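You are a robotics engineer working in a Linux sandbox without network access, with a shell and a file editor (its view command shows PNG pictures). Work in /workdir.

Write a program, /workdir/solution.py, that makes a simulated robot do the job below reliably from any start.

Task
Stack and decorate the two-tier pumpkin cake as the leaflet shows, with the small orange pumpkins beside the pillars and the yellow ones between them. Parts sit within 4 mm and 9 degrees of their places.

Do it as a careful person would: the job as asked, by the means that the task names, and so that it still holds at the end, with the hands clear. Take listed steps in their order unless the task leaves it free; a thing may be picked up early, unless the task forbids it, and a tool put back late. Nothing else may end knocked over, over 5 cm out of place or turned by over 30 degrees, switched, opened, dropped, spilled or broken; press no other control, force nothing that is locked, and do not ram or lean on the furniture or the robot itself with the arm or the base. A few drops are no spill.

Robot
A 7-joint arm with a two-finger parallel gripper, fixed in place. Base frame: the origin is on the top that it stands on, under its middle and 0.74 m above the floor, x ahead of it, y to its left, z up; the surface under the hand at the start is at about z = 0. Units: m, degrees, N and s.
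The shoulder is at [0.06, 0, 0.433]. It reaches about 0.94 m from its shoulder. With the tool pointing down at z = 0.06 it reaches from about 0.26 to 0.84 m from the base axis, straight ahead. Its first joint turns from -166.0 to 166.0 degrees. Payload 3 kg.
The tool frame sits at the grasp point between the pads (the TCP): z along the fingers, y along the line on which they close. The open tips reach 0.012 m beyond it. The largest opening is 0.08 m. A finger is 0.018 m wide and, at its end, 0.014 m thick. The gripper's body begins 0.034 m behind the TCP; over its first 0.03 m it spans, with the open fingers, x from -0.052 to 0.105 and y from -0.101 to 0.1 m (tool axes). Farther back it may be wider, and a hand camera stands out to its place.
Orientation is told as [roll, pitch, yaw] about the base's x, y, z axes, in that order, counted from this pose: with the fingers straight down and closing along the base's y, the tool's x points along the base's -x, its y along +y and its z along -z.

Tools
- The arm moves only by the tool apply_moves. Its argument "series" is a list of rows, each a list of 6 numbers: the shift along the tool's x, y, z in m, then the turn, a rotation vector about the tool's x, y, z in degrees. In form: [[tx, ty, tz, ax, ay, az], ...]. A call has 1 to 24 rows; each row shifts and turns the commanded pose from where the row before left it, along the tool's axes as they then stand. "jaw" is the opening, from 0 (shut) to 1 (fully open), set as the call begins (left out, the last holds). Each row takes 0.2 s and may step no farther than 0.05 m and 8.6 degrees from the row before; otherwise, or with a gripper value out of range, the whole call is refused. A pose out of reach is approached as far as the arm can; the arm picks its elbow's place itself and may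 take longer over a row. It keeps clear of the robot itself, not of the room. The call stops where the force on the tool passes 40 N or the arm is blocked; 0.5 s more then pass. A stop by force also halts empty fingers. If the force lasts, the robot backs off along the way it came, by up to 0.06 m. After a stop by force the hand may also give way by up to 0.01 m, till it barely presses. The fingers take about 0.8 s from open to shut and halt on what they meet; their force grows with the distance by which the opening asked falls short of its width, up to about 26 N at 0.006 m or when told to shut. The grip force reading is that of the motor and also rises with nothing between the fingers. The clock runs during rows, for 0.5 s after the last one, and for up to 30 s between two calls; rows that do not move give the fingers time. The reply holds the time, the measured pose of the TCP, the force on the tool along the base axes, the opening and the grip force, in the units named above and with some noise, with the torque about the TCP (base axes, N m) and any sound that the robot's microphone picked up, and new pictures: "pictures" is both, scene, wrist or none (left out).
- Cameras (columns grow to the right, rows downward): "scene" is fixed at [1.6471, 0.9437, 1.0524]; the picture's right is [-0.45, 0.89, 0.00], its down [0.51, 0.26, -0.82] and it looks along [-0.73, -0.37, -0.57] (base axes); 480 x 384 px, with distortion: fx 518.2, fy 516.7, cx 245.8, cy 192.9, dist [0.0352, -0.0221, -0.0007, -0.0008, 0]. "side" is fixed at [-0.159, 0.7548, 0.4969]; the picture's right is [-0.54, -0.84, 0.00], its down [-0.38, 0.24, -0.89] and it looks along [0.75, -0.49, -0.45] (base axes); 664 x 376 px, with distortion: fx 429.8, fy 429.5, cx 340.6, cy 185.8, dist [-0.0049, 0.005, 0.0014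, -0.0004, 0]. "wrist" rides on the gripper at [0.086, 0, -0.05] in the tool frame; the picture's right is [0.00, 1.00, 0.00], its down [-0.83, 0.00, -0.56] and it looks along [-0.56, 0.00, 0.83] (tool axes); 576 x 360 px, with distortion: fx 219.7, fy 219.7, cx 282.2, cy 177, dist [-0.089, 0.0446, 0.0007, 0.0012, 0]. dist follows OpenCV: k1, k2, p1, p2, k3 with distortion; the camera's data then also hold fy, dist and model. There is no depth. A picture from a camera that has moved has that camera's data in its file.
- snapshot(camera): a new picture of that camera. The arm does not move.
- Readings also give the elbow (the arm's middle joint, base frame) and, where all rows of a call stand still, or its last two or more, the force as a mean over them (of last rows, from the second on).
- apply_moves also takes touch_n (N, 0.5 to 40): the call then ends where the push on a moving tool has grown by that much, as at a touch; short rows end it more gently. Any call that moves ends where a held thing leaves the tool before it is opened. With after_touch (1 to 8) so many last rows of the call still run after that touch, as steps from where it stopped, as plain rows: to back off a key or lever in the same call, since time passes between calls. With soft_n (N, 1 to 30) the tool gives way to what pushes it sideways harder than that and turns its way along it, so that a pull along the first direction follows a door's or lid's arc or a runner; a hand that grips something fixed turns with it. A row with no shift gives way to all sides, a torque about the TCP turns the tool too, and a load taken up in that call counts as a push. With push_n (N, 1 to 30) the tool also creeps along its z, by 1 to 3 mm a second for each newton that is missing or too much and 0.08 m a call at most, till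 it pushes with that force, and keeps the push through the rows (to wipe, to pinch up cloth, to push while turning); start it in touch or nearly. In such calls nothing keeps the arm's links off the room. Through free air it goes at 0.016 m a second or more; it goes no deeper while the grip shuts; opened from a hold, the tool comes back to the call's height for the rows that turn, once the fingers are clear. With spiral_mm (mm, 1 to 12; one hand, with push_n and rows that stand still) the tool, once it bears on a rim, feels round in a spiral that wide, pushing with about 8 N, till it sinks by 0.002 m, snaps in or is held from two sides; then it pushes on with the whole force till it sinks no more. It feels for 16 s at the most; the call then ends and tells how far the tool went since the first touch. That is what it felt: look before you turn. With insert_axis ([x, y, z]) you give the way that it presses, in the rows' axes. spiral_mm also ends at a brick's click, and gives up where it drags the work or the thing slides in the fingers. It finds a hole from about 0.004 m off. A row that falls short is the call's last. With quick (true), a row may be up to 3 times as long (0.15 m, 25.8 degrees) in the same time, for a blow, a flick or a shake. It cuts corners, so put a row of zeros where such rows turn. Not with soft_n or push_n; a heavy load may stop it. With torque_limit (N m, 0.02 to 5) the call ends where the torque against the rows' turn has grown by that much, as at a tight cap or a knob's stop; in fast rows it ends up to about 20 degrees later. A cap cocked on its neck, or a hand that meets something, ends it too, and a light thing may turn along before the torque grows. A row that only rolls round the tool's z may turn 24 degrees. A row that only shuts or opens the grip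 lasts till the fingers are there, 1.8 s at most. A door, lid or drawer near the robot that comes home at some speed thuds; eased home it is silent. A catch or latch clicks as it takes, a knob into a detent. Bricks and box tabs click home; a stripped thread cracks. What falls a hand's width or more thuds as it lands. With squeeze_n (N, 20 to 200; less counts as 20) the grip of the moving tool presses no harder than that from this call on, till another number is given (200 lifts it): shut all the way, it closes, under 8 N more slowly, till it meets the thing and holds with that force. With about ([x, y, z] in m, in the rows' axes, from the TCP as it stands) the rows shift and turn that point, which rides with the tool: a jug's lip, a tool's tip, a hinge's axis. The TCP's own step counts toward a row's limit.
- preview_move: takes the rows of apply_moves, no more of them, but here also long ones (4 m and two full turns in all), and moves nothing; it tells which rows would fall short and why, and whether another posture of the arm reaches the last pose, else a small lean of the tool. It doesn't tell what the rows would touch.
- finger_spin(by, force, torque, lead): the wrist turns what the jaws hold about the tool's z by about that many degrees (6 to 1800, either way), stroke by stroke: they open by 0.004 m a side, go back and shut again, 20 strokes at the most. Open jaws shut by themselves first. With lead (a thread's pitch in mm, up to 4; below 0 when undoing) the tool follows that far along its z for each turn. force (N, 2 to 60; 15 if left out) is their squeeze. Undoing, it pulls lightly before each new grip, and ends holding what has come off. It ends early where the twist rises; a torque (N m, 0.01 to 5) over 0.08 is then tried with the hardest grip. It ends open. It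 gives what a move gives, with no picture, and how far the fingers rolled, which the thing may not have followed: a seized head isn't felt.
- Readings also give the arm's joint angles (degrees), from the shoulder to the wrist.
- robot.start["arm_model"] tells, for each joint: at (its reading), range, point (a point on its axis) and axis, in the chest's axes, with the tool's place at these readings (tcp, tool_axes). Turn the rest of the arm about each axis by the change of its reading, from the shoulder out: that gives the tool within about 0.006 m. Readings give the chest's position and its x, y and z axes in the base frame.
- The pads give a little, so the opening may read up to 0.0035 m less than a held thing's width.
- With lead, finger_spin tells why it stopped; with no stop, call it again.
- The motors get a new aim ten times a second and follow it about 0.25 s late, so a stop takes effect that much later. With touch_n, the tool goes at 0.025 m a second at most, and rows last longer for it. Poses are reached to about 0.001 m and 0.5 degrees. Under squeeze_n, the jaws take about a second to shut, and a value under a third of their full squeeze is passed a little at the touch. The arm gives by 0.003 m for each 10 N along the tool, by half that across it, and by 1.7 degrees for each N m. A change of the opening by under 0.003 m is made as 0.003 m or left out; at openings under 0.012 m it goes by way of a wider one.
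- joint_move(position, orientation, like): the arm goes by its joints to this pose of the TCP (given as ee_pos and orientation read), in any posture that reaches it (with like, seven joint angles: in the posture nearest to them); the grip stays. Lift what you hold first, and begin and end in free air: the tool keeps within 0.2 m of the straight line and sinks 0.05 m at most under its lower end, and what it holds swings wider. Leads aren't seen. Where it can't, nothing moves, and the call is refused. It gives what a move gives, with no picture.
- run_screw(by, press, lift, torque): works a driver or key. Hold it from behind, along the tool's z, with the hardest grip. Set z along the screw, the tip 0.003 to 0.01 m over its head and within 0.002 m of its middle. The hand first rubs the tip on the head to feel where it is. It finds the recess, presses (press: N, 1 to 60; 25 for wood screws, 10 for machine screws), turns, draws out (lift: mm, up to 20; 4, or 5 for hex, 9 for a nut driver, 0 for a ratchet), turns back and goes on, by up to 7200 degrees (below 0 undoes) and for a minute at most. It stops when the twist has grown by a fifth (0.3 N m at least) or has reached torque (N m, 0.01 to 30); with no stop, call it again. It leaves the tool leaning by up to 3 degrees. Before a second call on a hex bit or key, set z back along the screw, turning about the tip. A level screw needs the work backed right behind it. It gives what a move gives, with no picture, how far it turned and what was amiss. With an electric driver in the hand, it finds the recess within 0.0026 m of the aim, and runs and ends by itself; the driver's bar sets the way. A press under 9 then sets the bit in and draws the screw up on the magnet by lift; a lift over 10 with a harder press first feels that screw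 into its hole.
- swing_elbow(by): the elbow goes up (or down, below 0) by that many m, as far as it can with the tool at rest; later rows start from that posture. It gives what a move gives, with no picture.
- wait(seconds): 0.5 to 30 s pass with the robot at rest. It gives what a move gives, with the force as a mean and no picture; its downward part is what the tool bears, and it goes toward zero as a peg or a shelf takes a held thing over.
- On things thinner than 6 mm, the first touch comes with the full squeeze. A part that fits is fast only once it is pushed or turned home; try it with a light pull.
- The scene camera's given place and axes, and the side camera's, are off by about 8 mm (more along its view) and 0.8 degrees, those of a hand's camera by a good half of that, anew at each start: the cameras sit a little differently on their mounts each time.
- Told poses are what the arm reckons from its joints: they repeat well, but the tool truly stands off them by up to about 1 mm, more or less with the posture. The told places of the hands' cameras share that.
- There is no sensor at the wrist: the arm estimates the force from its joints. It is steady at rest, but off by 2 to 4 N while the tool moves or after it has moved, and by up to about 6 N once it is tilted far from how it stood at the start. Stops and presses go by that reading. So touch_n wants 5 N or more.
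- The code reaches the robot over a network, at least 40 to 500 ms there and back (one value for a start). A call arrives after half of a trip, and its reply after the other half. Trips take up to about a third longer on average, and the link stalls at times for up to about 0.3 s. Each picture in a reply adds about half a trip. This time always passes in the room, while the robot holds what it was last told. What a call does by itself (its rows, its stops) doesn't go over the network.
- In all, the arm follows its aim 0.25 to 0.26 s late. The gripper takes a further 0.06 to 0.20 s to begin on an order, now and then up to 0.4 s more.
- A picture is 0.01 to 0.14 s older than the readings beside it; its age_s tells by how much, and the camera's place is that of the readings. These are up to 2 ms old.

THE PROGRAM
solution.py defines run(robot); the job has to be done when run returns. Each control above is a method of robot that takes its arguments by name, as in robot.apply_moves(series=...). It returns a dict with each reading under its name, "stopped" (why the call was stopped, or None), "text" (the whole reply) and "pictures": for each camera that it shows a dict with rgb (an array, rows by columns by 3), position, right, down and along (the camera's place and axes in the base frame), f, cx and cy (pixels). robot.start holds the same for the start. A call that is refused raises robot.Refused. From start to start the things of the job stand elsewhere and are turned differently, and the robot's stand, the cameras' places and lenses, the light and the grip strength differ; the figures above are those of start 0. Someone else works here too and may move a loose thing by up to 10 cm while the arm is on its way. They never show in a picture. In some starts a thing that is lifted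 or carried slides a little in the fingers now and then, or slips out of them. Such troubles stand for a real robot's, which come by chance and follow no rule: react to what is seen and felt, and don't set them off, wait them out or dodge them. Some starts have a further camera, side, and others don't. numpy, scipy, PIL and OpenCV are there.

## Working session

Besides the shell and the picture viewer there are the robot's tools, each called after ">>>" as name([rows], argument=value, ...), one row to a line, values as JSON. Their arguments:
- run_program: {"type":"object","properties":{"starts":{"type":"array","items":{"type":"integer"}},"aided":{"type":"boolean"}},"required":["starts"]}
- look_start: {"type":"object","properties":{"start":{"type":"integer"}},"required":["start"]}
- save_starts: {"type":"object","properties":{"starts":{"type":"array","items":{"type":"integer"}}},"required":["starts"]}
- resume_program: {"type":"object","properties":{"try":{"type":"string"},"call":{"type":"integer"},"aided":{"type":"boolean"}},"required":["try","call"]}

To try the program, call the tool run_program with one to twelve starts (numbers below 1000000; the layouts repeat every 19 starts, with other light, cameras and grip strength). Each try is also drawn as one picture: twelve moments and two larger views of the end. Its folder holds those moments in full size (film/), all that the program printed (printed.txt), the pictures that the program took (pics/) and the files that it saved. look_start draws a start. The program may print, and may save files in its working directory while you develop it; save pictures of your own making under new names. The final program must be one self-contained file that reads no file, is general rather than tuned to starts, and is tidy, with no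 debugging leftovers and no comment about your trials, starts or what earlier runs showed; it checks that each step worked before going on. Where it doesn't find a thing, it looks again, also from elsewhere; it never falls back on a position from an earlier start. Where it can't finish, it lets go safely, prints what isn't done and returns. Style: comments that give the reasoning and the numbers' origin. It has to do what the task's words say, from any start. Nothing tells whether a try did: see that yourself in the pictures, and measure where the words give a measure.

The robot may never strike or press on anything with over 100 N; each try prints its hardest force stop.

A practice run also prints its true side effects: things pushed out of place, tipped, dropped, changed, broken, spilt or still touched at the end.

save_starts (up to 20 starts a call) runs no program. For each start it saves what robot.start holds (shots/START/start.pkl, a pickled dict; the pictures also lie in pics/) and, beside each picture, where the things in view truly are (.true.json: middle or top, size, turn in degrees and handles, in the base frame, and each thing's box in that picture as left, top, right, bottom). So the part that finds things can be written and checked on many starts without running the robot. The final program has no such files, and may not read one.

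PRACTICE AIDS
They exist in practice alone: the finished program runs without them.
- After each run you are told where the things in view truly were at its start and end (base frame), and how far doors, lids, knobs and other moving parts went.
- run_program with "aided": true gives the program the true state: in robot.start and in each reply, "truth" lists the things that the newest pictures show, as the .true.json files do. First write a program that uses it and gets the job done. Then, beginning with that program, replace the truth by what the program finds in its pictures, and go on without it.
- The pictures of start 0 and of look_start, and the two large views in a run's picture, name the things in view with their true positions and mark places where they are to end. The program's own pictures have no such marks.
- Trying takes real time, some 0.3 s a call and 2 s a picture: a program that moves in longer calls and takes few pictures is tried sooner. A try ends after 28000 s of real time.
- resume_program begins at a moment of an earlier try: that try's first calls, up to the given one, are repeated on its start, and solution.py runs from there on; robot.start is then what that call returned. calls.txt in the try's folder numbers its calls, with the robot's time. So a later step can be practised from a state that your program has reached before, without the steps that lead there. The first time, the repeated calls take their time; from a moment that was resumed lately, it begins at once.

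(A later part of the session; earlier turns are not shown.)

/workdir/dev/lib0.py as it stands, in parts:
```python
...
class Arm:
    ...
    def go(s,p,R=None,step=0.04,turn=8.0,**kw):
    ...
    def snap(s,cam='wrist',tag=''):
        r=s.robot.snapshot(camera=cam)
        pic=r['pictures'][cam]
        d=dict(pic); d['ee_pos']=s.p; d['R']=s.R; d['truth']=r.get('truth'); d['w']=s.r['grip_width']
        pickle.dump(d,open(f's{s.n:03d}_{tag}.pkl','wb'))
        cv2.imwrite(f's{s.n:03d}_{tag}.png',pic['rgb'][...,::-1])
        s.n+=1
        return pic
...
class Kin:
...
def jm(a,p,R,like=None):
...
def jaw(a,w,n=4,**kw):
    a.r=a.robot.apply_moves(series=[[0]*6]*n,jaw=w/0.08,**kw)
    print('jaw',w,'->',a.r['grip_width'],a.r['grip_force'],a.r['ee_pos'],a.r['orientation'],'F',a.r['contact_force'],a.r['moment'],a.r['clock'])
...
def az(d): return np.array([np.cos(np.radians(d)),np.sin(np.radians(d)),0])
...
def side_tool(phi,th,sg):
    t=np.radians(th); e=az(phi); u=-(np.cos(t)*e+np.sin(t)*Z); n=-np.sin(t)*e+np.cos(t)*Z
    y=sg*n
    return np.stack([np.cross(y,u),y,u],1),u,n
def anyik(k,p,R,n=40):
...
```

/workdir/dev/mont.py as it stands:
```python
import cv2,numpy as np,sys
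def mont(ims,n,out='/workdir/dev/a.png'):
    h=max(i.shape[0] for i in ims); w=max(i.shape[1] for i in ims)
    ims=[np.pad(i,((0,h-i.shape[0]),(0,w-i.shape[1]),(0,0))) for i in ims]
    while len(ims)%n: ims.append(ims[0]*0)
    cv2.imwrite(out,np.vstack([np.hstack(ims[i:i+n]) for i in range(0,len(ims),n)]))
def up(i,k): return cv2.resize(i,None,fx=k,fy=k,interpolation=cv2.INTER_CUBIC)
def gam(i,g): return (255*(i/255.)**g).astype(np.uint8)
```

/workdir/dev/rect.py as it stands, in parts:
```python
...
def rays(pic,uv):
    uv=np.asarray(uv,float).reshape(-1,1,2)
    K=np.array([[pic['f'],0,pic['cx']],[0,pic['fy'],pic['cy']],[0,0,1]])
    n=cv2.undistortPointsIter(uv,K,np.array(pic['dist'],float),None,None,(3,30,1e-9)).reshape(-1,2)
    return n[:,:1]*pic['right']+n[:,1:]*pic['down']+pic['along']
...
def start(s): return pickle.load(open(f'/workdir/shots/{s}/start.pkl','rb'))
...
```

>>> run_program(starts=[0,1,4,12])

```text
start 0: the program ran to its end; ended at 16 s after 8 calls; force stops 0; side effects: none; picture: runs/011_start0/film.png
truly, at the start (base frame, m): cake pillar middle [0.684, 0.355, 0.07], turned -177.0 degrees; cake pillar middle [0.749, 0.358, 0.07], turned -177.0 degrees; cake pillar middle [0.814, 0.362, 0.07], turned -177.0 degrees; small sugar pumpkin middle [0.262, 0.37, 0.036], turned -178.0 degrees; small sugar pumpkin middle [0.198, 0.368, 0.036], turned -178.0 degrees; small sugar pumpkin middle [0.2, 0.303, 0.036], turned -178.0 degrees; small sugar pumpkin middle [0.265, 0.305, 0.036], turned -178.0 degrees; small sugar pumpkin middle [0.133, 0.365, 0.036], turned -178.0 degrees; small sugar pumpkin middle [0.135, 0.3, 0.036], turned -178.0 degrees; small cake tier middle [0.757, 0.209, 0.073], turned -177.0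 degrees; large sugar pumpkin middle [0.244, 0.21, 0.041], turned -178.0 degrees; cinnamon stick middle [0.159, 0.206, 0.032], turned -178.0 degrees; cake leaflet middle [0.465, -0.025, 0.133], turned 180.0 degrees; large cake tier middle [0.465, 0.255, 0.039], turned -180.0 degrees
truly, at the end (base frame, m): cake pillar middle [0.684, 0.355, 0.07], turned -177.0 degrees; cake pillar middle [0.749, 0.358, 0.07], turned -177.0 degrees; cake pillar middle [0.814, 0.362, 0.07], turned -177.0 degrees; small sugar pumpkin middle [0.262, 0.37, 0.036], turned -178.0 degrees; small sugar pumpkin middle [0.198, 0.368, 0.036], turned -178.0 degrees; small sugar pumpkin middle [0.2, 0.303, 0.036], turned -178.0 degrees; small sugar pumpkin middle [0.265, 0.305, 0.036], turned -178.0 degrees; small sugar pumpkin middle [0.133, 0.365, 0.036], turned -178.0 degrees; small sugar pumpkin middle [0.135, 0.3, 0.036], turned -178.0 degrees; small cake tier middle [0.757, 0.209, 0.073], turned -177.0 degrees; large sugar pumpkin middle [0.244, 0.21, 0.041], turned -178.0 degrees; cinnamon stick middle [0.159, 0.206, 0.032], turned -178.0 degrees
go [ 0.5078 -0.0248  0.3207] err mm [-0.2 -0.2  0.3] deg [0. 0. 0.] F [0.2, -1.2, -0.6] M [0.07, 0.1, -0.26] w 0.0799 0.0 q [-38  -9  35 145   8  42  -9] t 0.9 None []
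jm [0.45 0.3  0.35] err [-0.3 -0.1 -0.3] deg [ 0.2  0.2 -0.1] like [ 38.  -3.   0. 135.  -0.  48.  38.] q [29.8, -3.4, 7.7, 135.5, 0.9, 47.9, 37.0] fk err [-0.1 -0.   0.2] F [1.4, -1.0, 1.6] t 3.9 None
[[-63. -85.  88. 131.  45.  25.  43.]]
jm [0.6  0.25 0.45] err [ 0.3 -0.3  0.1] deg [0.  0.2 0. ] like [-63. -81.  88. 132.  38.  22.  47.] q [-62.6, -80.1, 88.3, 131.7, 36.7, 21.5, 48.2] fk err [ 0.2 -0.1 -0.3] F [0.3, -3.5, 0.1] t 8.5 None
[[-23.  98.  98. 124. 162. 144.  71.]]
solution.py:116: UserWarning: Gimbal lock detected. Setting third angle to zero since it is not possible to uniquely determine all angles.
  jm(a,p,R,like=q); a.snap(tag='a')
jm [0.6  0.25 0.5 ] err [0.  0.4 0.3] deg [-0.  -0.  -0.2] like [-23.  98.  98. 124. 162. 144.  71.] q [-64.2, -78.0, 84.9, 124.1, -16.3, 36.8, 94.3] fk err [ 0.2 -0.7  0.2] F [1.3, -5.1, -3.4] t 11.2 None
[[-12.  84.  91. 109. 150. 165.  56.]]
jm [0.55 0.25 0.55] err [-157.   120.7   49.7] deg [-127.8 -102.9  -33.4] like [-12.  86.  91. 109. 145. 164.  52.] q [-44.9, 13.3, 73.8, 110.4, 63.4, 106.4, 38.0] fk err [0.4 0.1 0.4] F [2.4, -2.4, -0.6] t 16.0 the arm was blocked (forearm on something outside); the commanded pose is now the measured one

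start 1: the program ran to its end; ended at 17 s after 8 calls; force stops 0; side effects: none; picture: runs/011_start1/film.png
truly, at the start (base frame, m): cake pillar middle [0.724, -0.263, 0.07], turned 140.0 degrees; cake pillar middle [0.773, -0.305, 0.07], turned 140.0 degrees; cake pillar middle [0.823, -0.348, 0.07], turned 140.0 degrees; small sugar pumpkin middle [0.424, 0.072, 0.036], turned 138.0 degrees; small sugar pumpkin middle [0.376, 0.116, 0.036], turned 138.0 degrees; small sugar pumpkin middle [0.332, 0.068, 0.036], turned 138.0 degrees; small sugar pumpkin middle [0.38, 0.024, 0.036], turned 138.0 degrees; small sugar pumpkin middle [0.328, 0.16, 0.036], turned 138.0 degrees; small sugar pumpkin middle [0.284, 0.112, 0.036], turned 138.0 degrees; small cake tier middle [0.676, -0.42, 0.073], turned 140.0 degrees; large sugar pumpkin middle [0.297, -0.029, 0.041], turned 138.0 degrees; cinnamon stick middle [0.235, 0.028, 0.032], turned 138.0 degrees; large cake tier middle [0.474, -0.184, 0.039], turned 135.0 degrees; cake leaflet middle [0.275, -0.379, 0.133], turned 134.0 degrees; decoration board middle [0.302, 0.035, 0.017], turned 138.0 degrees
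truly, at the end (base frame, m): cake pillar middle [0.724, -0.263, 0.07], turned 140.0 degrees; cake pillar middle [0.773, -0.305, 0.07], turned 140.0 degrees; cake pillar middle [0.823, -0.348, 0.07], turned 140.0 degrees; small sugar pumpkin middle [0.424, 0.072, 0.036], turned 138.0 degrees; small sugar pumpkin middle [0.376, 0.116, 0.036], turned 138.0 degrees; small sugar pumpkin middle [0.332, 0.068, 0.036], turned 138.0 degrees; small sugar pumpkin middle [0.38, 0.024, 0.036], turned 138.0 degrees; small sugar pumpkin middle [0.328, 0.16, 0.036], turned 138.0 degrees; small sugar pumpkin middle [0.284, 0.112, 0.036], turned 138.0 degrees; small cake tier middle [0.676, -0.42, 0.073], turned 140.0 degrees; large sugar pumpkin middle [0.297, -0.029, 0.041], turned 138.0 degrees; cinnamon stick middle [0.235, 0.028, 0.032], turned 138.0 degrees
go [ 0.4035 -0.2232  0.3434] err mm [-0.1 -0.1  0.6] deg [ 0.  -0.1 -0. ] F [-0.7, 0.4, -2.3] M [0.17, -0.11, 0.0] w 0.0801 0.0 q [-32 -17  -1 151   0  46 -33] t 0.8 None []
jm [0.45 0.3  0.35] err [ 0.   0.1 -0.3] deg [-0.1 -0.   0.1] like [ 38.  -3.  -0. 136.   0.  48.  38.] q [32.4, -3.3, 5.2, 135.5, 0.3, 47.9, 37.3] fk err [-0.6  0.4 -0.5] F [0.6, -0.2, -1.4] t 3.7 None
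[[-63. -85.  88. 131.  45.  24.  43.]]
jm [0.6  0.25 0.45] err [ 0.  -0.3  0.6] deg [-0.1  0.1  0.1] like [-63. -81.  88. 132.  38.  22.  47.] q [-62.5, -80.1, 88.3, 131.8, 36.7, 21.3, 48.2] fk err [-0.   0.9 -0.3] F [-2.2, -2.3, -0.1] t 8.0 None
[[-23.  98.  98. 124. 162. 144.  71.]]
solution.py:116: UserWarning: Gimbal lock detected. Setting third angle to zero since it is not possible to uniquely determine all angles.
  jm(a,p,R,like=q); a.snap(tag='a')
jm [0.6  0.25 0.5 ] err [0.  0.2 0.2] deg [-0.   0.  -0.1] like [-23.  98.  98. 124. 162. 144.  71.] q [-64.1, -77.6, 85.0, 124.2, -16.9, 36.8, 94.6] fk err [-0.2 -0.  -0.3] F [-3.4, -2.0, 0.4] t 10.4 None
[[-12.  84.  91. 109. 150. 165.  56.]]
jm [0.55 0.25 0.55] err [ 0.   0.4 -0.4] deg [-0.3 -0.  -0.1] like [-12.  86.  91. 109. 145. 164.  52.] q [-11.7, 83.5, 90.2, 109.4, 151.4, 165.2, 56.5] fk err [-0.1  0.4  0.2] F [-2.4, -0.5, 0.7] t 16.8 None

start 4: the program ran to its end; ended at 18 s after 8 calls; force stops 0; side effects: none; picture: runs/011_start4/film.png
truly, at the start (base frame, m): cake pillar middle [0.699, 0.398, 0.07], turned 180.0 degrees; cake pillar middle [0.764, 0.398, 0.07], turned 180.0 degrees; cake pillar middle [0.829, 0.397, 0.07], turned 180.0 degrees; small sugar pumpkin middle [0.262, 0.381, 0.036], turned 177.0 degrees; small sugar pumpkin middle [0.197, 0.384, 0.036], turned 177.0 degrees; small sugar pumpkin middle [0.194, 0.319, 0.036], turned 177.0 degrees; small sugar pumpkin middle [0.259, 0.316, 0.036], turned 177.0 degrees; small sugar pumpkin middle [0.132, 0.387, 0.036], turned 177.0 degrees; small sugar pumpkin middle [0.129, 0.322, 0.036], turned 177.0 degrees; small cake tier middle [0.763, 0.248, 0.073], turned 180.0 degrees; large sugar pumpkin middle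 [0.23, 0.223, 0.041], turned 177.0 degrees; cinnamon stick middle [0.145, 0.227, 0.032], turned 177.0 degrees; large cake tier middle [0.465, 0.255, 0.039], turned -180.0 degrees; decoration board middle [0.192, 0.274, 0.017], turned 177.0 degrees
truly, at the end (base frame, m): cake pillar middle [0.699, 0.398, 0.07], turned 180.0 degrees; cake pillar middle [0.764, 0.398, 0.07], turned 180.0 degrees; cake pillar middle [0.829, 0.397, 0.07], turned 180.0 degrees; small sugar pumpkin middle [0.262, 0.381, 0.036], turned 177.0 degrees; small sugar pumpkin middle [0.197, 0.384, 0.036], turned 177.0 degrees; small sugar pumpkin middle [0.194, 0.319, 0.036], turned 177.0 degrees; small sugar pumpkin middle [0.259, 0.316, 0.036], turned 177.0 degrees; small sugar pumpkin middle [0.132, 0.387, 0.036], turned 177.0 degrees; small sugar pumpkin middle [0.129, 0.322, 0.036], turned 177.0 degrees; small cake tier middle [0.763, 0.248, 0.073], turned 180.0 degrees; large sugar pumpkin middle [0.23, 0.223, 0.041], turned 177.0 degrees; cinnamon stick middle [0.145, 0.227, 0.032], turned 177.0 degrees
go [0.3443 0.4222 0.3468] err mm [-0.7 -0.4  0.3] deg [0. 0. 0.] F [-0.3, 0.0, -0.5] M [0.22, -0.12, 0.07] w 0.08 0.1 q [ 56   0   0 133   0  48  56] t 0.9 None []
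jm [0.45 0.3  0.35] err [0.  1.  0.1] deg [ 0.  -0.1  0. ] like [ 38.  -3.   0. 135.  -0.  48.  38.] q [45.7, -3.3, -8.0, 135.4, -0.7, 47.8, 38.2] fk err [ 0.2  0.  -0.1] F [1.2, -0.1, 0.4] t 3.1 None
[[-63. -85.  88. 131.  45.  24.  43.]]
jm [0.6  0.25 0.45] err [-0.5  0.9  0.1] deg [ 0.1  0.1 -0.1] like [-63. -81.  88. 132.  38.  22.  47.] q [-62.4, -80.5, 88.2, 131.7, 36.8, 21.9, 48.5] fk err [-0.2 -0.5 -0. ] F [0.0, 0.8, -0.6] t 8.1 None
[[-23.  98.  98. 124. 162. 144.  71.]]
solution.py:116: UserWarning: Gimbal lock detected. Setting third angle to zero since it is not possible to uniquely determine all angles.
  jm(a,p,R,like=q); a.snap(tag='a')
jm [0.6  0.25 0.5 ] err [0.2 0.1 0. ] deg [0.  0.2 0.1] like [-23.  98.  98. 124. 162. 144.  71.] q [-64.0, -77.8, 84.9, 124.4, -16.3, 36.3, 94.2] fk err [-0.3  0.2 -0.2] F [-0.3, 2.0, -1.2] t 11.9 None
[[-12.  84.  91. 109. 150. 165.  56.]]
jm [0.55 0.25 0.55] err [-155.7  119.7   51.1] deg [-127.6 -102.4  -33.4] like [-12.  86.  91. 109. 145. 164.  52.] q [-40.2, 10.9, 67.6, 110.1, 65.4, 108.9, 37.0] fk err [ 0.  -0.2  0.1] F [-1.8, 0.3, 2.2] t 17.4 the arm was blocked (forearm on something outside); the commanded pose is now the measured one

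start 12: the program ran to its end; ended at 19 s after 8 calls; force stops 0; side effects: none; picture: runs/011_start12/film.png
truly, at the start (base frame, m): cake pillar middle [0.702, 0.316, 0.07], turned 179.0 degrees; cake pillar middle [0.767, 0.315, 0.07], turned 179.0 degrees; cake pillar middle [0.832, 0.315, 0.07], turned 179.0 degrees; small sugar pumpkin middle [0.264, 0.366, 0.036], turned -178.0 degrees; small sugar pumpkin middle [0.199, 0.364, 0.036], turned -178.0 degrees; small sugar pumpkin middle [0.202, 0.299, 0.036], turned -178.0 degrees; small sugar pumpkin middle [0.267, 0.302, 0.036], turned -178.0 degrees; small sugar pumpkin middle [0.134, 0.362, 0.036], turned -178.0 degrees; small sugar pumpkin middle [0.137, 0.297, 0.036], turned -178.0 degrees; small cake tier middle [0.766, 0.165, 0.073], turned 179.0 degrees; large sugar pumpkin middle [0.245, 0.206, 0.041], turned -178.0 degrees; cinnamon stick middle [0.16, 0.203, 0.032], turned -178.0 degrees; cake leaflet middle [0.483, -0.079, 0.133], turned 178.0 degrees; large cake tier middle [0.465, 0.205, 0.039], turned -180.0 degrees
truly, at the end (base frame, m): cake pillar middle [0.702, 0.316, 0.07], turned 179.0 degrees; cake pillar middle [0.767, 0.315, 0.07], turned 179.0 degrees; cake pillar middle [0.832, 0.315, 0.07], turned 179.0 degrees; small sugar pumpkin middle [0.264, 0.366, 0.036], turned -178.0 degrees; small sugar pumpkin middle [0.199, 0.364, 0.036], turned -178.0 degrees; small sugar pumpkin middle [0.202, 0.299, 0.036], turned -178.0 degrees; small sugar pumpkin middle [0.267, 0.302, 0.036], turned -178.0 degrees; small sugar pumpkin middle [0.134, 0.362, 0.036], turned -178.0 degrees; small sugar pumpkin middle [0.137, 0.297, 0.036], turned -178.0 degrees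; small cake tier middle [0.766, 0.165, 0.073], turned 179.0 degrees; large sugar pumpkin middle [0.245, 0.206, 0.041], turned -178.0 degrees; cinnamon stick middle [0.16, 0.203, 0.032], turned -178.0 degrees
go [ 0.4566 -0.0029  0.3707] err mm [-0.6  0.   0.2] deg [ 0.  -0.1  0. ] F [-1.7, -1.0, 0.0] M [0.15, -0.11, -0.29] w 0.0799 0.1 q [  0 -22   0 151   0  51   0] t 0.9 None []
jm [0.45 0.3  0.35] err [-0.3  0.2 -0.1] deg [0. 0. 0.] like [ 38.  -3.   0. 136.  -0.  48.  38.] q [34.6, -3.4, 3.0, 135.5, 0.2, 47.9, 37.4] fk err [0.1 0.  0.2] F [-0.1, -1.6, -1.3] t 3.3 None
[[-63. -85.  88. 131.  45.  24.  43.]]
jm [0.6  0.25 0.45] err [ 0.6 -0.5 -0.1] deg [0.2 0.1 0.1] like [-63. -81.  88. 132.  38.  22.  47.] q [-62.6, -80.3, 88.3, 131.7, 37.3, 21.4, 47.9] fk err [0.2 0.5 0.4] F [-0.3, -2.6, 1.1] t 7.8 None
[[-23.  98.  98. 124. 162. 144.  71.]]
solution.py:116: UserWarning: Gimbal lock detected. Setting third angle to zero since it is not possible to uniquely determine all angles.
  jm(a,p,R,like=q); a.snap(tag='a')
jm [0.6  0.25 0.5 ] err [ 0.2 -0.2  0.1] deg [-0.2 -0.1  0. ] like [-23.  98.  98. 124. 162. 144.  71.] q [-64.1, -78.2, 84.9, 124.3, -16.3, 36.5, 94.4] fk err [-0.1  0.2 -0.1] F [0.6, -2.8, -0.9] t 11.3 None
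[[-12.  84.  91. 109. 150. 165.  56.]]
jm [0.55 0.25 0.55] err [ 0.5  0.2 -0.1] deg [-0.1 -0.1 -0.3] like [-12.  86.  91. 109. 145. 164.  52.] q [-11.6, 83.4, 90.3, 109.2, 151.8, 165.3, 56.8] fk err [0.1 0.3 0.2] F [1.8, -2.8, 2.0] t 18.2 None
```

```bash
cd /workdir/dev; python3 - <<'E'
from mont import *; import glob
ims=[]
for s in (0,1,4,12):
    for f in sorted(glob.glob(f'/workdir/runs/011_start{s}/s0*.png')): ims.append(cv2.imread(f)[::-1,::-1].copy())
mont(ims,3)
E
grep -h -B3 -A3 "leant" ../runs/00[3-8]*/printed.txt | cut -c1-300
```

```text
joint angles: [-69.7, 16.8, 115.0, 162.5, -33.3, 28.6, -2.8]
elbow: [0.15, -0.0281, 0.746]
joints allow a turn about the tool's z of: [140.0, -230.0]
the forearm leant on something, up to 24 N
chest position: [-0.0001, 0.0, 0.433]
chest axes: [[1.0, 0.0, 0.0], [0.0, 1.0, -0.0002], [0.0, 0.0002, 1.0]]
stops so far: 1
```

View /workdir/dev/a.png

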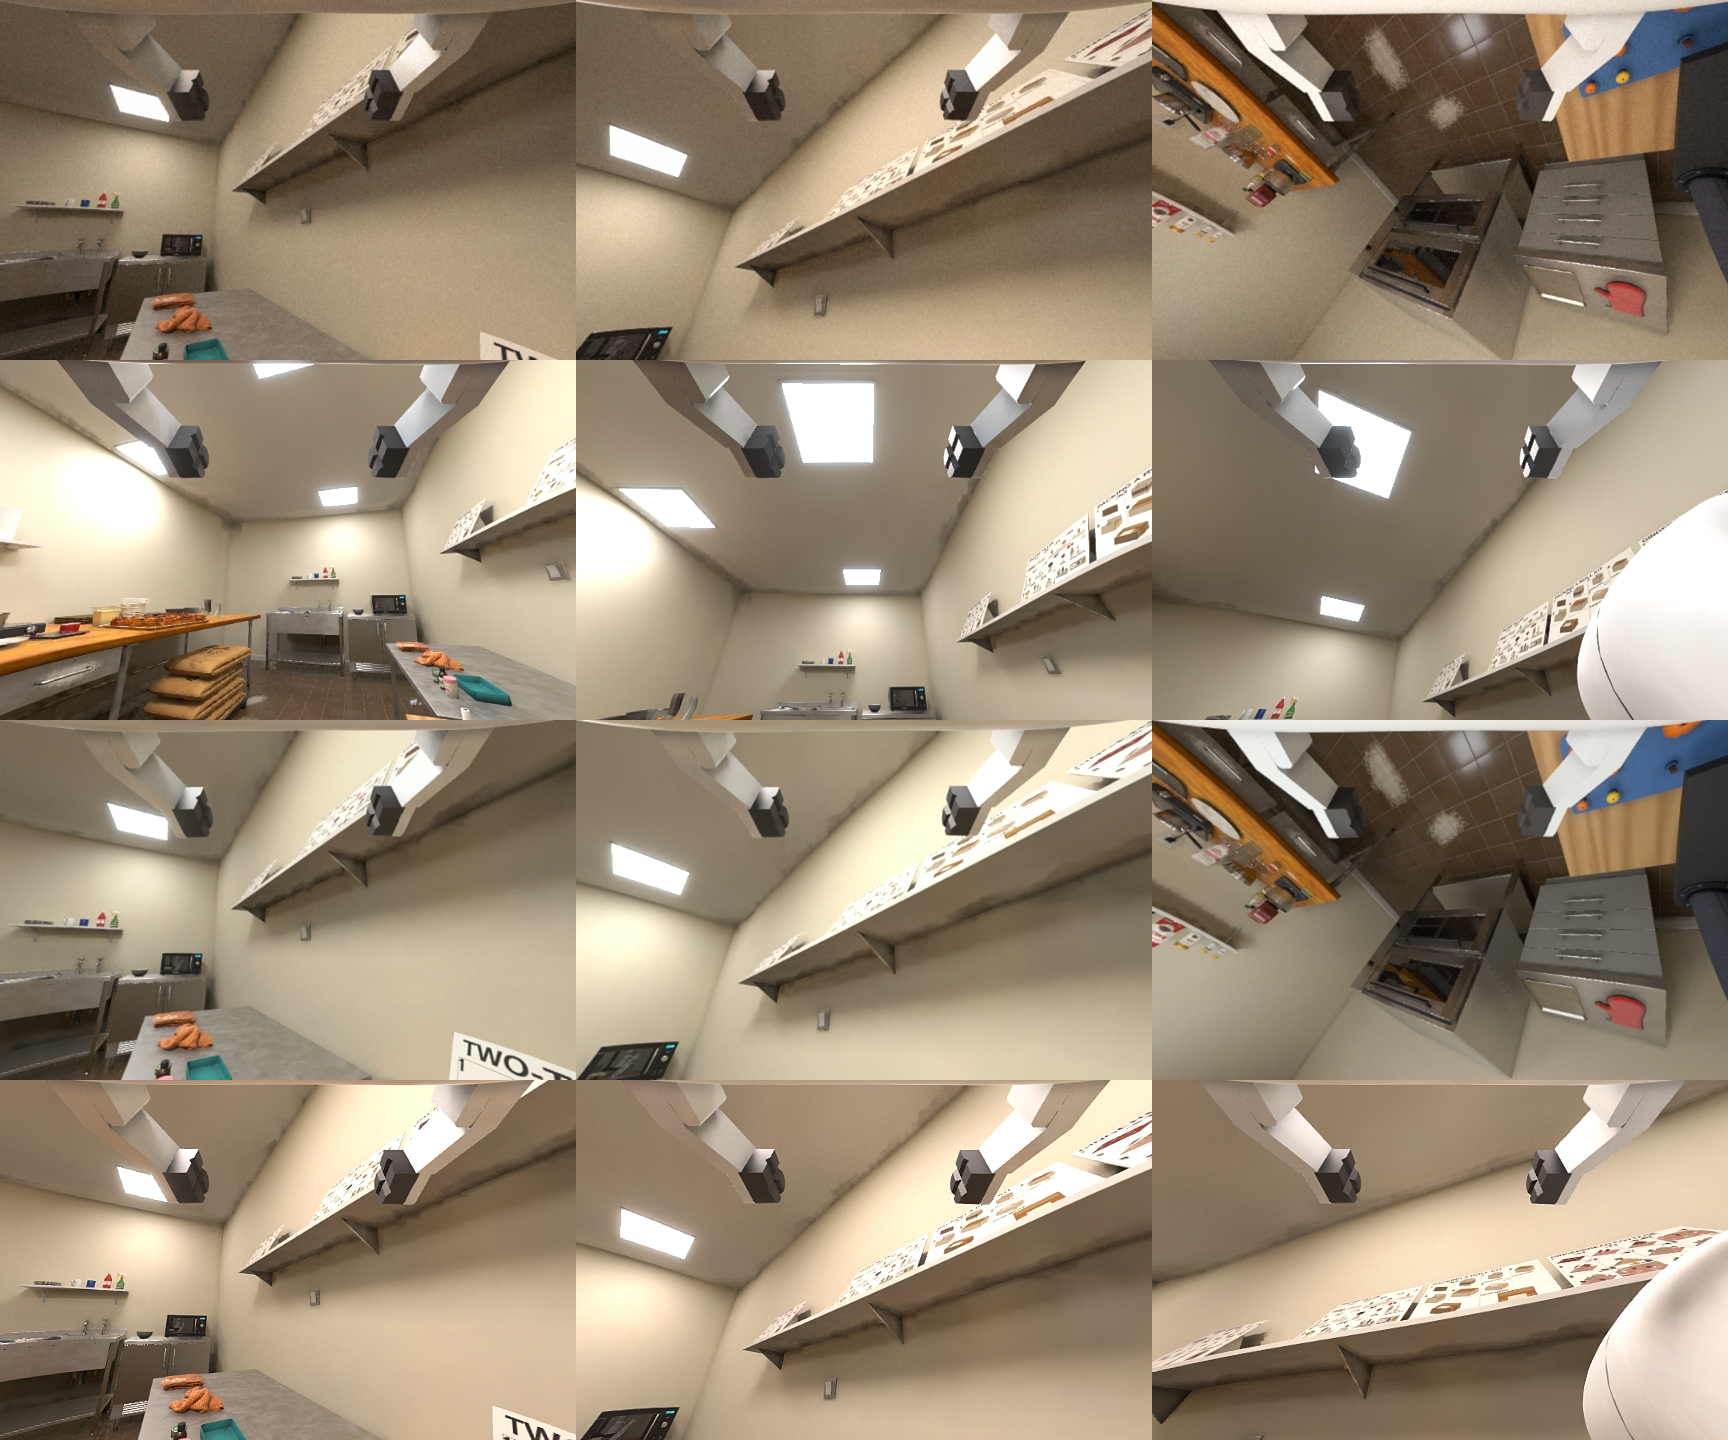

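```bash
cd /workdir/dev; python3 - <<'E'
from rect import *
def LL(s,k): return pickle.load(open(glob.glob(f'/workdir/runs/011_start{s}/s{k:03d}*.pkl')[0],'rb'))
def plane(p,pts):
    d=rays(p,[(575-u,359-v) for u,v in pts]); n=np.cross(d[0],d[1]); n/=np.linalg.norm(n); return n,n@p['position']
# shelf front edge (lower) in the pictures
for s,obs in ((0,((0,[(233,190),(440,70)]),(1,[(737-576,267),(1150-576,68)]))),(12,((0,[(240,1272-1080),(500,1104-1080)]),(1,[(745-576,1350-1080),(1150-576,1172-1080)]),(2,[(1153-1152,1392-1080),(1640-1152,1271-1080)])))):
    A=[];b=[]
    for k,pts in obs:
        p=LL(s,k); n,c=plane(p,pts); print(p['position'],n,c); A.append(n[1:]); b.append(c-n[0]*0.8)
    print(s,np.linalg.lstsq(np.array(A),np.array(b),rcond=None)[0])
E
```

```text
[0.5328 0.2875 0.3865] [ 0.01789647 -0.59045783 -0.80687004] -0.47207666073528765
[0.564  0.2851 0.4138] [-0.00456831 -0.61140107 -0.79130769] -0.5043300940737165
0 [0.73188002 0.06723455]
[0.5332 0.2878 0.3861] [-0.01591423 -0.61276561 -0.79010445] -0.4898987408590763
[0.5642 0.2846 0.4136] [-0.00446275 -0.56031199 -0.82826962] -0.5045549896904139
[0.5386 0.2819 0.4561] [-0.05235262 -0.52294524 -0.85075701] -0.5636456527764808
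12 [-0.05501582  0.64525444]
```

```bash
cd /workdir; cat dev/lib0.py > solution.py; cat >> solution.py <<'E'
def run(robot):
    a=Arm(robot); st=pickle.load(open('/workdir/shots/0/start.pkl','rb')); a.kin=Kin(st)
    a.go(a.p+0.1*Z); jaw(a,0.004)
    Pc=np.array([0.615,0.365,0])
    for sg,like in ((1,[40,50,0,88,-86,56,-129.]),(-1,[40,50,0,88,-86,56,51.])):
        phi=130
        R,u,n=side_tool(phi,40,sg)
        if not jm(a,Pc+0.25*Z,R,like=np.array(like)): continue
        for th,ro in ((55,0),(45,0),(35,0),(25,0),(15,0),(5,0),(25,15),(25,-15),(25,30),(25,-30)):
            R,u,n=side_tool(phi,th,sg); R=Rot.from_rotvec(u*np.radians(ro)).as_matrix()@R
            t=np.radians(th); z=0.101*np.cos(t)-0.034*np.sin(t); P=Pc-az(phi)*(0.034*np.cos(t)+0.101*np.sin(t))
            a.go(P+(z+0.022)*Z,R,step=0.02)
            a.r=robot.wait(seconds=0.5); F0=np.array(a.r['mean force'])
            a.go(P+(z-0.02)*Z,R,step=0.002,touch_n=9)
            a.r=robot.wait(seconds=0.5); F=np.array(a.r['mean force'])
            print('PROBE',sg,th,ro,'z',a.p[2],'spec',round(z,4),'F',np.round(F-F0,1),a.r['moment'],np.round(a.R[2],3))
            a.go(P+(z+0.035)*Z,R,step=0.02)
        a.snap('scene'); a.go(P+0.3*Z,R)
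E
```

```text
(no output)
```

>>> resume_program(try="006_start0", call=149, aided=true)

```text
start 0: the program ran to its end; ended at 362 s after 108 calls; force stops 0; side effects: none; picture: runs/012_start0/film.png
truly, at the start (base frame, m): cake pillar middle [0.684, 0.355, 0.07], turned -177.0 degrees; cake pillar middle [0.749, 0.358, 0.07], turned -177.0 degrees; cake pillar middle [0.814, 0.362, 0.07], turned -177.0 degrees; small sugar pumpkin middle [0.262, 0.37, 0.036], turned -178.0 degrees; small sugar pumpkin middle [0.198, 0.368, 0.036], turned -178.0 degrees; small sugar pumpkin middle [0.2, 0.303, 0.036], turned -178.0 degrees; small sugar pumpkin middle [0.265, 0.305, 0.036], turned -178.0 degrees; small sugar pumpkin middle [0.133, 0.365, 0.036], turned -178.0 degrees; small sugar pumpkin middle [0.135, 0.3, 0.036], turned -178.0 degrees; small cake tier middle [0.757, 0.209, 0.073], turned -177.0 degrees; large sugar pumpkin middle [0.244, 0.21, 0.041], turned -178.0 degrees; cinnamon stick middle [0.159, 0.206, 0.032], turned -178.0 degrees; cake leaflet middle [0.465, -0.025, 0.133], turned 180.0 degrees; large cake tier middle [0.465, 0.255, 0.039], turned -180.0 degrees
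truly, at the end (base frame, m): cake pillar middle [0.505, 0.278, 0.07], turned -176.0 degrees; cake pillar middle [0.466, 0.21, 0.07], turned -170.0 degrees; cake pillar middle [0.427, 0.278, 0.07], turned -162.0 degrees; small sugar pumpkin middle [0.262, 0.37, 0.036], turned -178.0 degrees; small sugar pumpkin middle [0.198, 0.368, 0.036], turned -178.0 degrees; small sugar pumpkin middle [0.2, 0.303, 0.036], turned -178.0 degrees; small sugar pumpkin middle [0.265, 0.305, 0.036], turned -178.0 degrees; small sugar pumpkin middle [0.133, 0.365, 0.036], turned -178.0 degrees; small sugar pumpkin middle [0.135, 0.3, 0.036], turned -178.0 degrees; small cake tier middle [0.757, 0.209, 0.073], turned -177.0 degrees; large sugar pumpkin middle [0.244, 0.21, 0.041], turned -178.0 degrees; cinnamon stick middle [0.159, 0.206, 0.032], turned -178.0 degrees; tier board middle [0.755, 0.243, 0.026], turned -177.0 degrees; large cake tier middle [0.465, 0.255, 0.039], turned -180.0 degrees; cake leaflet middle [0.465, -0.025, 0.133], turned 180.0 degrees
[ 48  59 -10  86 -67  65  66] t 332.0 None []
go [0.6622 0.3087 0.0992] err mm [-0.  -0.8 -0.5] deg [ 0.  -0.2  0.4] F [1.3, -3.9, 0.8] M [0.22, 0.25, 0.14] w 0.0032 0.1 q [ 46  61  -8  85 -69  66  36] t 333.7 None []
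go [0.6622 0.3087 0.0572] err mm [-0.   0.1 14.7] deg [0.6 0.1 0.5] F [1.3, -3.5, 1.4] M [0.2, 0.31, -0.02] w 0.0032 0.0 q [ 46  65  -8  82 -69  65  37] t 338.9 stopped in row 16: the force on the tool changed by as much as was asked; the commanded pose now lies on the row's line, as far along as the tool got []
PROBE -1 25 -15 z 0.0722 spec 0.0772 F [-0.3  0.2  0.2] [0.13, 0.29, -0.03] [ 0.232 -0.875 -0.425]
go [0.6622 0.3087 0.1122] err mm [-0.3  0.2 -0.9] deg [-0.3 -0.4 -0.2] F [1.3, -5.1, -1.9] M [0.08, 0.14, 0.02] w 0.0032 0.1 q [ 47  60  -8  85 -68  67  36] t 341.4 None []
go [0.6622 0.3087 0.0992] err mm [-0.3  1.3  2.3] deg [-0.2  1.1 -0.1] F [3.9, -2.6, 6.7] M [0.27, 0.89, -0.17] w 0.0032 0.0 q [ 49  61 -11  84 -65  64  79] t 343.2 None []
go [0.6622 0.3087 0.0572] err mm [ 0.2  1.9 43.3] deg [-0.  -0.2 -0.8] F [4.8, -1.5, 0.7] M [0.23, 0.23, -0.47] w 0.0032 0.0 q [ 49  62 -11  83 -64  65  80] t 345.6 stopped in row 2: the force on the tool changed by as much as was asked; the commanded pose now lies on the row's line, as far along as the tool got []
PROBE -1 25 30 z 0.1004 spec 0.0772 F [ 3.3  1.  -3.6] [0.33, 0.17, -0.67] [-0.457 -0.784 -0.42 ]
go [0.6622 0.3087 0.1122] err mm [-0.1 -1.5  0.2] deg [-0.  -0.3  0.4] F [0.3, -4.3, -1.6] M [0.11, -0.01, 0.06] w 0.0032 0.0 q [ 50  59 -12  86 -66  64  80] t 348.4 None []
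go [0.6622 0.3087 0.0992] err mm [-1.3 -1.5 -1.5] deg [-0.3 -0.3  0.7] F [0.9, -4.5, -1.2] M [0.17, 0.03, 0.07] w 0.0032 0.1 q [ 46  61  -8  85 -69  66  22] t 351.6 None []
go [0.6622 0.3087 0.0572] err mm [-0.6 -0.9  8.9] deg [-0.1  0.1  0.7] F [-0.2, -4.2, 0.9] M [0.07, 0.15, 0.2] w 0.0032 0.0 q [ 46  66  -8  81 -69  65  22] t 357.3 stopped in row 19: the force on the tool changed by as much as was asked; the commanded pose now lies on the row's line, as far along as the tool got []
PROBE -1 25 -30 z 0.0665 spec 0.0772 F [0.2 0.5 2. ] [0.02, 0.07, 0.11] [ 0.454 -0.787 -0.418]
go [0.6622 0.3087 0.1122] err mm [-0.9  0.2 -0.4] deg [-0.3 -0.1  0. ] F [1.9, -3.5, -1.7] M [-0.03, 0.13, -0.19] w 0.0032 0.1 q [ 47  59  -8  86 -68  67  20] t 359.9 None []
go [0.6622 0.3087 0.3   ] err mm [-2.8  0.8 -0.1] deg [-0.2  0.   0. ] F [0.7, -4.5, -1.4] M [-0.04, 0.04, 0.18] w 0.0032 0.0 q [ 48  36  -8  97 -67  72   9] t 361.9 None []
```

```bash
cd /workdir; grep PROBE runs/012*/printed.txt
```

```text
PROBE 1 55 0 z 0.0316 spec 0.0301 F [-0.4 -1.2  1.9] [0.22, 0.15, 0.02] [-0.003  0.575 -0.818]
PROBE 1 45 0 z 0.0413 spec 0.0474 F [-0.5 -1.1  1.8] [0.29, 0.28, 0.09] [-0.002  0.701 -0.713]
PROBE 1 35 0 z 0.059 spec 0.0632 F [-1.1  1.1  2.8] [0.34, 0.17, -0.07] [ 0.002  0.826 -0.564]
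PROBE 1 25 0 z 0.0727 spec 0.0772 F [ 1.3 -0.5  3.1] [0.25, 0.26, 0.07] [-0.002  0.903 -0.429]
PROBE 1 15 0 z 0.0865 spec 0.0888 F [ 0.1 -0.2  0.2] [0.09, 0.04, 0.07] [ 0.002  0.967 -0.254]
PROBE 1 5 0 z 0.0967 spec 0.0977 F [-1.5 -0.8  0.7] [-0.17, 0.0, 0.16] [ 0.002  0.997 -0.08 ]
PROBE 1 25 15 z 0.0739 spec 0.0772 F [-0.7 -0.6 -1.5] [-0.07, 0.15, 0.16] [ 0.233  0.875 -0.425]
PROBE 1 25 -15 z 0.0726 spec 0.0772 F [-0.9 -0.2 -0.1] [0.1, 0.1, 0.13] [-0.235  0.877 -0.42 ]
PROBE 1 25 30 z 0.076 spec 0.0772 F [ 0.2 -1.  -0.4] [0.21, 0.07, 0.17] [ 0.454  0.784 -0.424]
PROBE 1 25 -30 z 0.0663 spec 0.0772 F [ 1.7 -1.4  1.5] [-0.01, 0.28, 0.23] [-0.454  0.785 -0.422]
PROBE -1 55 0 z 0.0316 spec 0.0301 F [-0.1  0.2  2. ] [0.23, 0.16, -0.11] [-0.002 -0.572 -0.82 ]
PROBE -1 45 0 z 0.042 spec 0.0474 F [1.1 0.6 2. ] [0.16, 0.58, -0.2] [ 0.009 -0.708 -0.706]
PROBE -1 35 0 z 0.0578 spec 0.0632 F [-1.3  0.5  1. ] [0.07, 0.07, 0.17] [ 0.    -0.816 -0.578]
PROBE -1 25 0 z 0.0736 spec 0.0772 F [ 0.2 -0.6  1.2] [0.12, 0.12, 0.02] [-0.003 -0.907 -0.421]
PROBE -1 15 0 z 0.0866 spec 0.0888 F [-0.2  1.3  3. ] [0.15, 0.16, 0.04] [-0.003 -0.968 -0.25 ]
PROBE -1 5 0 z 0.0964 spec 0.0977 F [-1.5  1.7  2.8] [0.05, 0.06, 0.14] [ 0.002 -0.996 -0.084]
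PROBE -1 25 15 z 0.0885 spec 0.0772 F [1.4 1.5 1.4] [0.17, 0.4, -0.14] [-0.23  -0.875 -0.425]
PROBE -1 25 -15 z 0.0722 spec 0.0772 F [-0.3  0.2  0.2] [0.13, 0.29, -0.03] [ 0.232 -0.875 -0.425]
PROBE -1 25 30 z 0.1004 spec 0.0772 F [ 3.3  1.  -3.6] [0.33, 0.17, -0.67] [-0.457 -0.784 -0.42 ]
PROBE -1 25 -30 z 0.0665 spec 0.0772 F [0.2 0.5 2. ] [0.02, 0.07, 0.11] [ 0.454 -0.787 -0.418]
```

```bash
cd /workdir; cat >> dev/lib0.py <<'E'
def trw(a,tag,name='small cake'):
    a.snap(tag=tag); d=pickle.load(open(f's{a.n-1:03d}_{tag}.pkl','rb'))
    print('   TRUTH',tag,[(t['centre'],t['yaw'],t['tilt'],t['foot_top_z']) for t in d['truth'] if name in t['name']])
def thmin(zr,w,o,floor):
    for th in np.arange(0,60,0.25):
        t=np.radians(th)
        if zr+w/2*np.cos(t)+(0.012-o)*np.sin(t)>=floor+max(0.0985*np.cos(t)-0.038*np.sin(t),0.0995*np.cos(t)-0.034*np.sin(t)-0.001*(th>0)-0.004*(th>20)): return th
E
cat dev/lib0.py > solution.py; cat >> solution.py <<'E'
def run(robot):
    a=Arm(robot); st=pickle.load(open('/workdir/shots/0/start.pkl','rb')); a.kin=Kin(st)
    T=np.array([0.757,0.209,0]); phi=205; sg=1; e=az(phi); o=0.014; floor=0.0025
    zr=lambda al:0.052+0.098*np.sin(np.radians(al))
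    def pose(al,th,w,back=0,drop=0):
        R,u,n=side_tool(phi,th,sg); al=np.radians(al)
        rim=T+(-0.03+0.098*np.cos(al))*e+(0.052+0.098*np.sin(al)-drop)*Z
        return rim+w/2*n-(0.012-o+back)*u,R
    jaw(a,0.08); a.go(a.p+0.1*Z)
    th=thmin(0.050,0.08,o,floor); print(th)
    p,R=pose(0,th,0.08,0.02,0.002)
    qs=anyik(a.kin,p,R); print(np.round(qs)); q=min(qs,key=lambda q:abs(q[2])+abs(q[4]))
    jm(a,p+0.18*Z,R,like=q)
    a.go(p,R,step=0.02); trw(a,'pre')
    a.go(*pose(0,th,0.08,0,0.002),step=0.005); trw(a,'in')
    a.go(*pose(4,th-3,0.08),step=0.002,turn=1.5); trw(a,'a4')
    wp=0.08
    for al,w in ((8,0.08),(8,0.072),(8,0.064),(8,0.056),(8,0.048),(8,0.04),(8.5,0.032),(9,0.024),(9.5,0.016)):
        th=max(thmin(zr(al),w,o,floor),al+1)
        a.go(*pose(al,th,w),step=0.003,turn=1.5); jaw(a,w,1); trw(a,f'a{al}_t{th}_w{w}')
    jaw(a,0); trw(a,'shut')
    for al,th,w in ((16,22,0.006),(20,20,0.004)):
        a.go(*pose(al,th,w),step=0.003,turn=1.5); trw(a,f'a{al}')
    p,R=a.cmd
    a.go(p+0.04*Z,side_tool(phi,10,sg)[0],step=0.005,turn=2); trw(a,'lift')
    a.go(p+0.1*Z,side_tool(phi,0,sg)[0],step=0.006,turn=2); a.r=robot.wait(seconds=1); trw(a,'level')
    a.r=robot.wait(seconds=20); trw(a,'later')
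E
```

```text
(no output)
```

>>> resume_program(try="006_start0", call=149, aided=true)

```text
start 0: the program ran to its end; ended at 237 s after 48 calls; force stops 0; side effects: none; picture: runs/013_start0/film.png
truly, at the start (base frame, m): cake pillar middle [0.684, 0.355, 0.07], turned -177.0 degrees; cake pillar middle [0.749, 0.358, 0.07], turned -177.0 degrees; cake pillar middle [0.814, 0.362, 0.07], turned -177.0 degrees; small sugar pumpkin middle [0.262, 0.37, 0.036], turned -178.0 degrees; small sugar pumpkin middle [0.198, 0.368, 0.036], turned -178.0 degrees; small sugar pumpkin middle [0.2, 0.303, 0.036], turned -178.0 degrees; small sugar pumpkin middle [0.265, 0.305, 0.036], turned -178.0 degrees; small sugar pumpkin middle [0.133, 0.365, 0.036], turned -178.0 degrees; small sugar pumpkin middle [0.135, 0.3, 0.036], turned -178.0 degrees; small cake tier middle [0.757, 0.209, 0.073], turned -177.0 degrees; large sugar pumpkin middle [0.244, 0.21, 0.041], turned -178.0 degrees; cinnamon stick middle [0.159, 0.206, 0.032], turned -178.0 degrees; cake leaflet middle [0.465, -0.025, 0.133], turned 180.0 degrees; large cake tier middle [0.465, 0.255, 0.039], turned -180.0 degrees
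truly, at the end (base frame, m): cake pillar middle [0.504, 0.278, 0.07], turned -177.0 degrees; cake pillar middle [0.464, 0.21, 0.07], turned -177.0 degrees; cake pillar middle [0.426, 0.277, 0.07], turned -175.0 degrees; small sugar pumpkin middle [0.262, 0.37, 0.036], turned -178.0 degrees; small sugar pumpkin middle [0.198, 0.368, 0.036], turned -178.0 degrees; small sugar pumpkin middle [0.2, 0.303, 0.036], turned -178.0 degrees; small sugar pumpkin middle [0.265, 0.305, 0.036], turned -178.0 degrees; small sugar pumpkin middle [0.133, 0.365, 0.036], turned -178.0 degrees; small sugar pumpkin middle [0.135, 0.3, 0.036], turned -178.0 degrees; small cake tier middle [0.757, 0.209, 0.073], turned -177.0 degrees; large sugar pumpkin middle [0.244, 0.21, 0.041], turned -178.0 degrees; cinnamon stick middle [0.159, 0.206, 0.032], turned -178.0 degrees; large cake tier middle [0.465, 0.255, 0.039], turned 180.0 degrees; tier board middle [0.755, 0.243, 0.026], turned -177.0 degrees; cake leaflet middle [0.465, -0.025, 0.133], turned 180.0 degrees; decoration board middle [0.202, 0.258, 0.017], turned -178.0 degrees
01, 0.1] 194.9
   TRUTH a8_t19.75_w0.04 [([0.757, 0.209, 0.073], -177.0, 0, [0.04, 0.106])]
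go [0.7033 0.184  0.0807] err mm [-158.5   51.8  147.3] deg [-49.2   5.1  36.9] F [0.4, -0.9, -0.4] M [0.06, -0.01, 0.08] w 0.0396 0.1 q [ 163  -29 -133  147   26  -30    0] t 196.4 None []
jaw 0.032 -> 0.0317 0.0 [0.5448, 0.2358, 0.228] [27.6, -28.4, -14.8] F [0.3, -0.8, -0.4] [0.04, -0.03, 0.06] 197.5
   TRUTH a8.5_t21.25_w0.032 [([0.757, 0.209, 0.073], -177.0, 0, [0.04, 0.106])]
go [0.7025 0.1836 0.0775] err mm [-157.5   50.4  148.8] deg [-49.2   5.2  37.1] F [0.1, -1.3, -2.0] M [0.21, -0.09, 0.06] w 0.0317 0.1 q [ 164  -30 -131  145   36  -29   -8] t 198.9 None []
jaw 0.024 -> 0.0238 0.1 [0.5448, 0.2336, 0.226] [24.9, -28.2, -14.6] F [0.0, -1.1, -1.5] [0.17, -0.05, 0.09] 200.0
   TRUTH a9_t23.75_w0.024 [([0.757, 0.209, 0.073], -177.0, 0, [0.04, 0.106])]
go [0.7014 0.1831 0.0745] err mm [-156.9   47.   150. ] deg [-49.2   4.8  37.1] F [0.8, 0.2, -0.4] M [0.03, 0.05, -0.12] w 0.0238 0.0 q [ 164  -31 -129  143   45  -31  -16] t 201.4 None []
jaw 0.016 -> 0.0158 0.1 [0.5446, 0.2303, 0.2245] [22.6, -28.2, -14.4] F [0.1, -0.3, -0.2] [0.06, 0.07, -0.05] 202.5
   TRUTH a9.5_t26.0_w0.016 [([0.757, 0.209, 0.073], -177.0, 0, [0.04, 0.106])]
jaw 0 -> 0.0 20.5 [0.5446, 0.2303, 0.2245] [22.6, -28.2, -14.5] F [0.0, -0.3, -0.3] [0.06, 0.04, -0.06] 204.5
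   TRUTH shut [([0.757, 0.209, 0.073], -177.0, 0, [0.04, 0.106])]
go [0.7015 0.1831 0.081 ] err mm [-157.6   52.7  149. ] deg [-49.3   4.9  37. ] F [0.2, -2.1, 0.6] M [0.17, 0.14, -0.06] w 0.0 19.8 q [ 157  -34 -124  145   38  -32  -14] t 206.2 None []
   TRUTH a16 [([0.757, 0.209, 0.073], -177.0, 0, [0.04, 0.106])]
go [0.7031 0.1838 0.0867] err mm [-159.    56.8  145.3] deg [-49.3   5.3  37.1] F [0.3, -1.3, -0.2] M [0.1, 0.13, -0.07] w 0.0 20.5 q [ 155  -35 -122  145   35  -32  -13] t 207.6 None []
   TRUTH a20 [([0.757, 0.209, 0.073], -177.0, 0, [0.04, 0.106])]
go [0.7031 0.1838 0.1267] err mm [-167.1   86.3  131.7] deg [-49.6   5.2  36.8] F [0.4, -1.1, -1.1] M [0.43, -0.02, -0.16] w 0.0 20.3 q [ 148  -38 -116  148   20  -33   -4] t 210.6 None []
   TRUTH lift [([0.757, 0.209, 0.073], -177.0, 0, [0.04, 0.106])]
go [0.7031 0.1838 0.1867] err mm [-177.3  130.3  111.2] deg [-49.4   5.3  37.4] F [2.0, -2.1, -1.9] M [0.46, 0.08, 0.09] w 0.0 20.5 q [ 146  -37 -115  149    0  -32   12] t 213.6 None []
   TRUTH level [([0.757, 0.209, 0.073], -177.0, 0, [0.04, 0.106])]
   TRUTH later [([0.757, 0.209, 0.073], -177.0, 0, [0.04, 0.106])]
```

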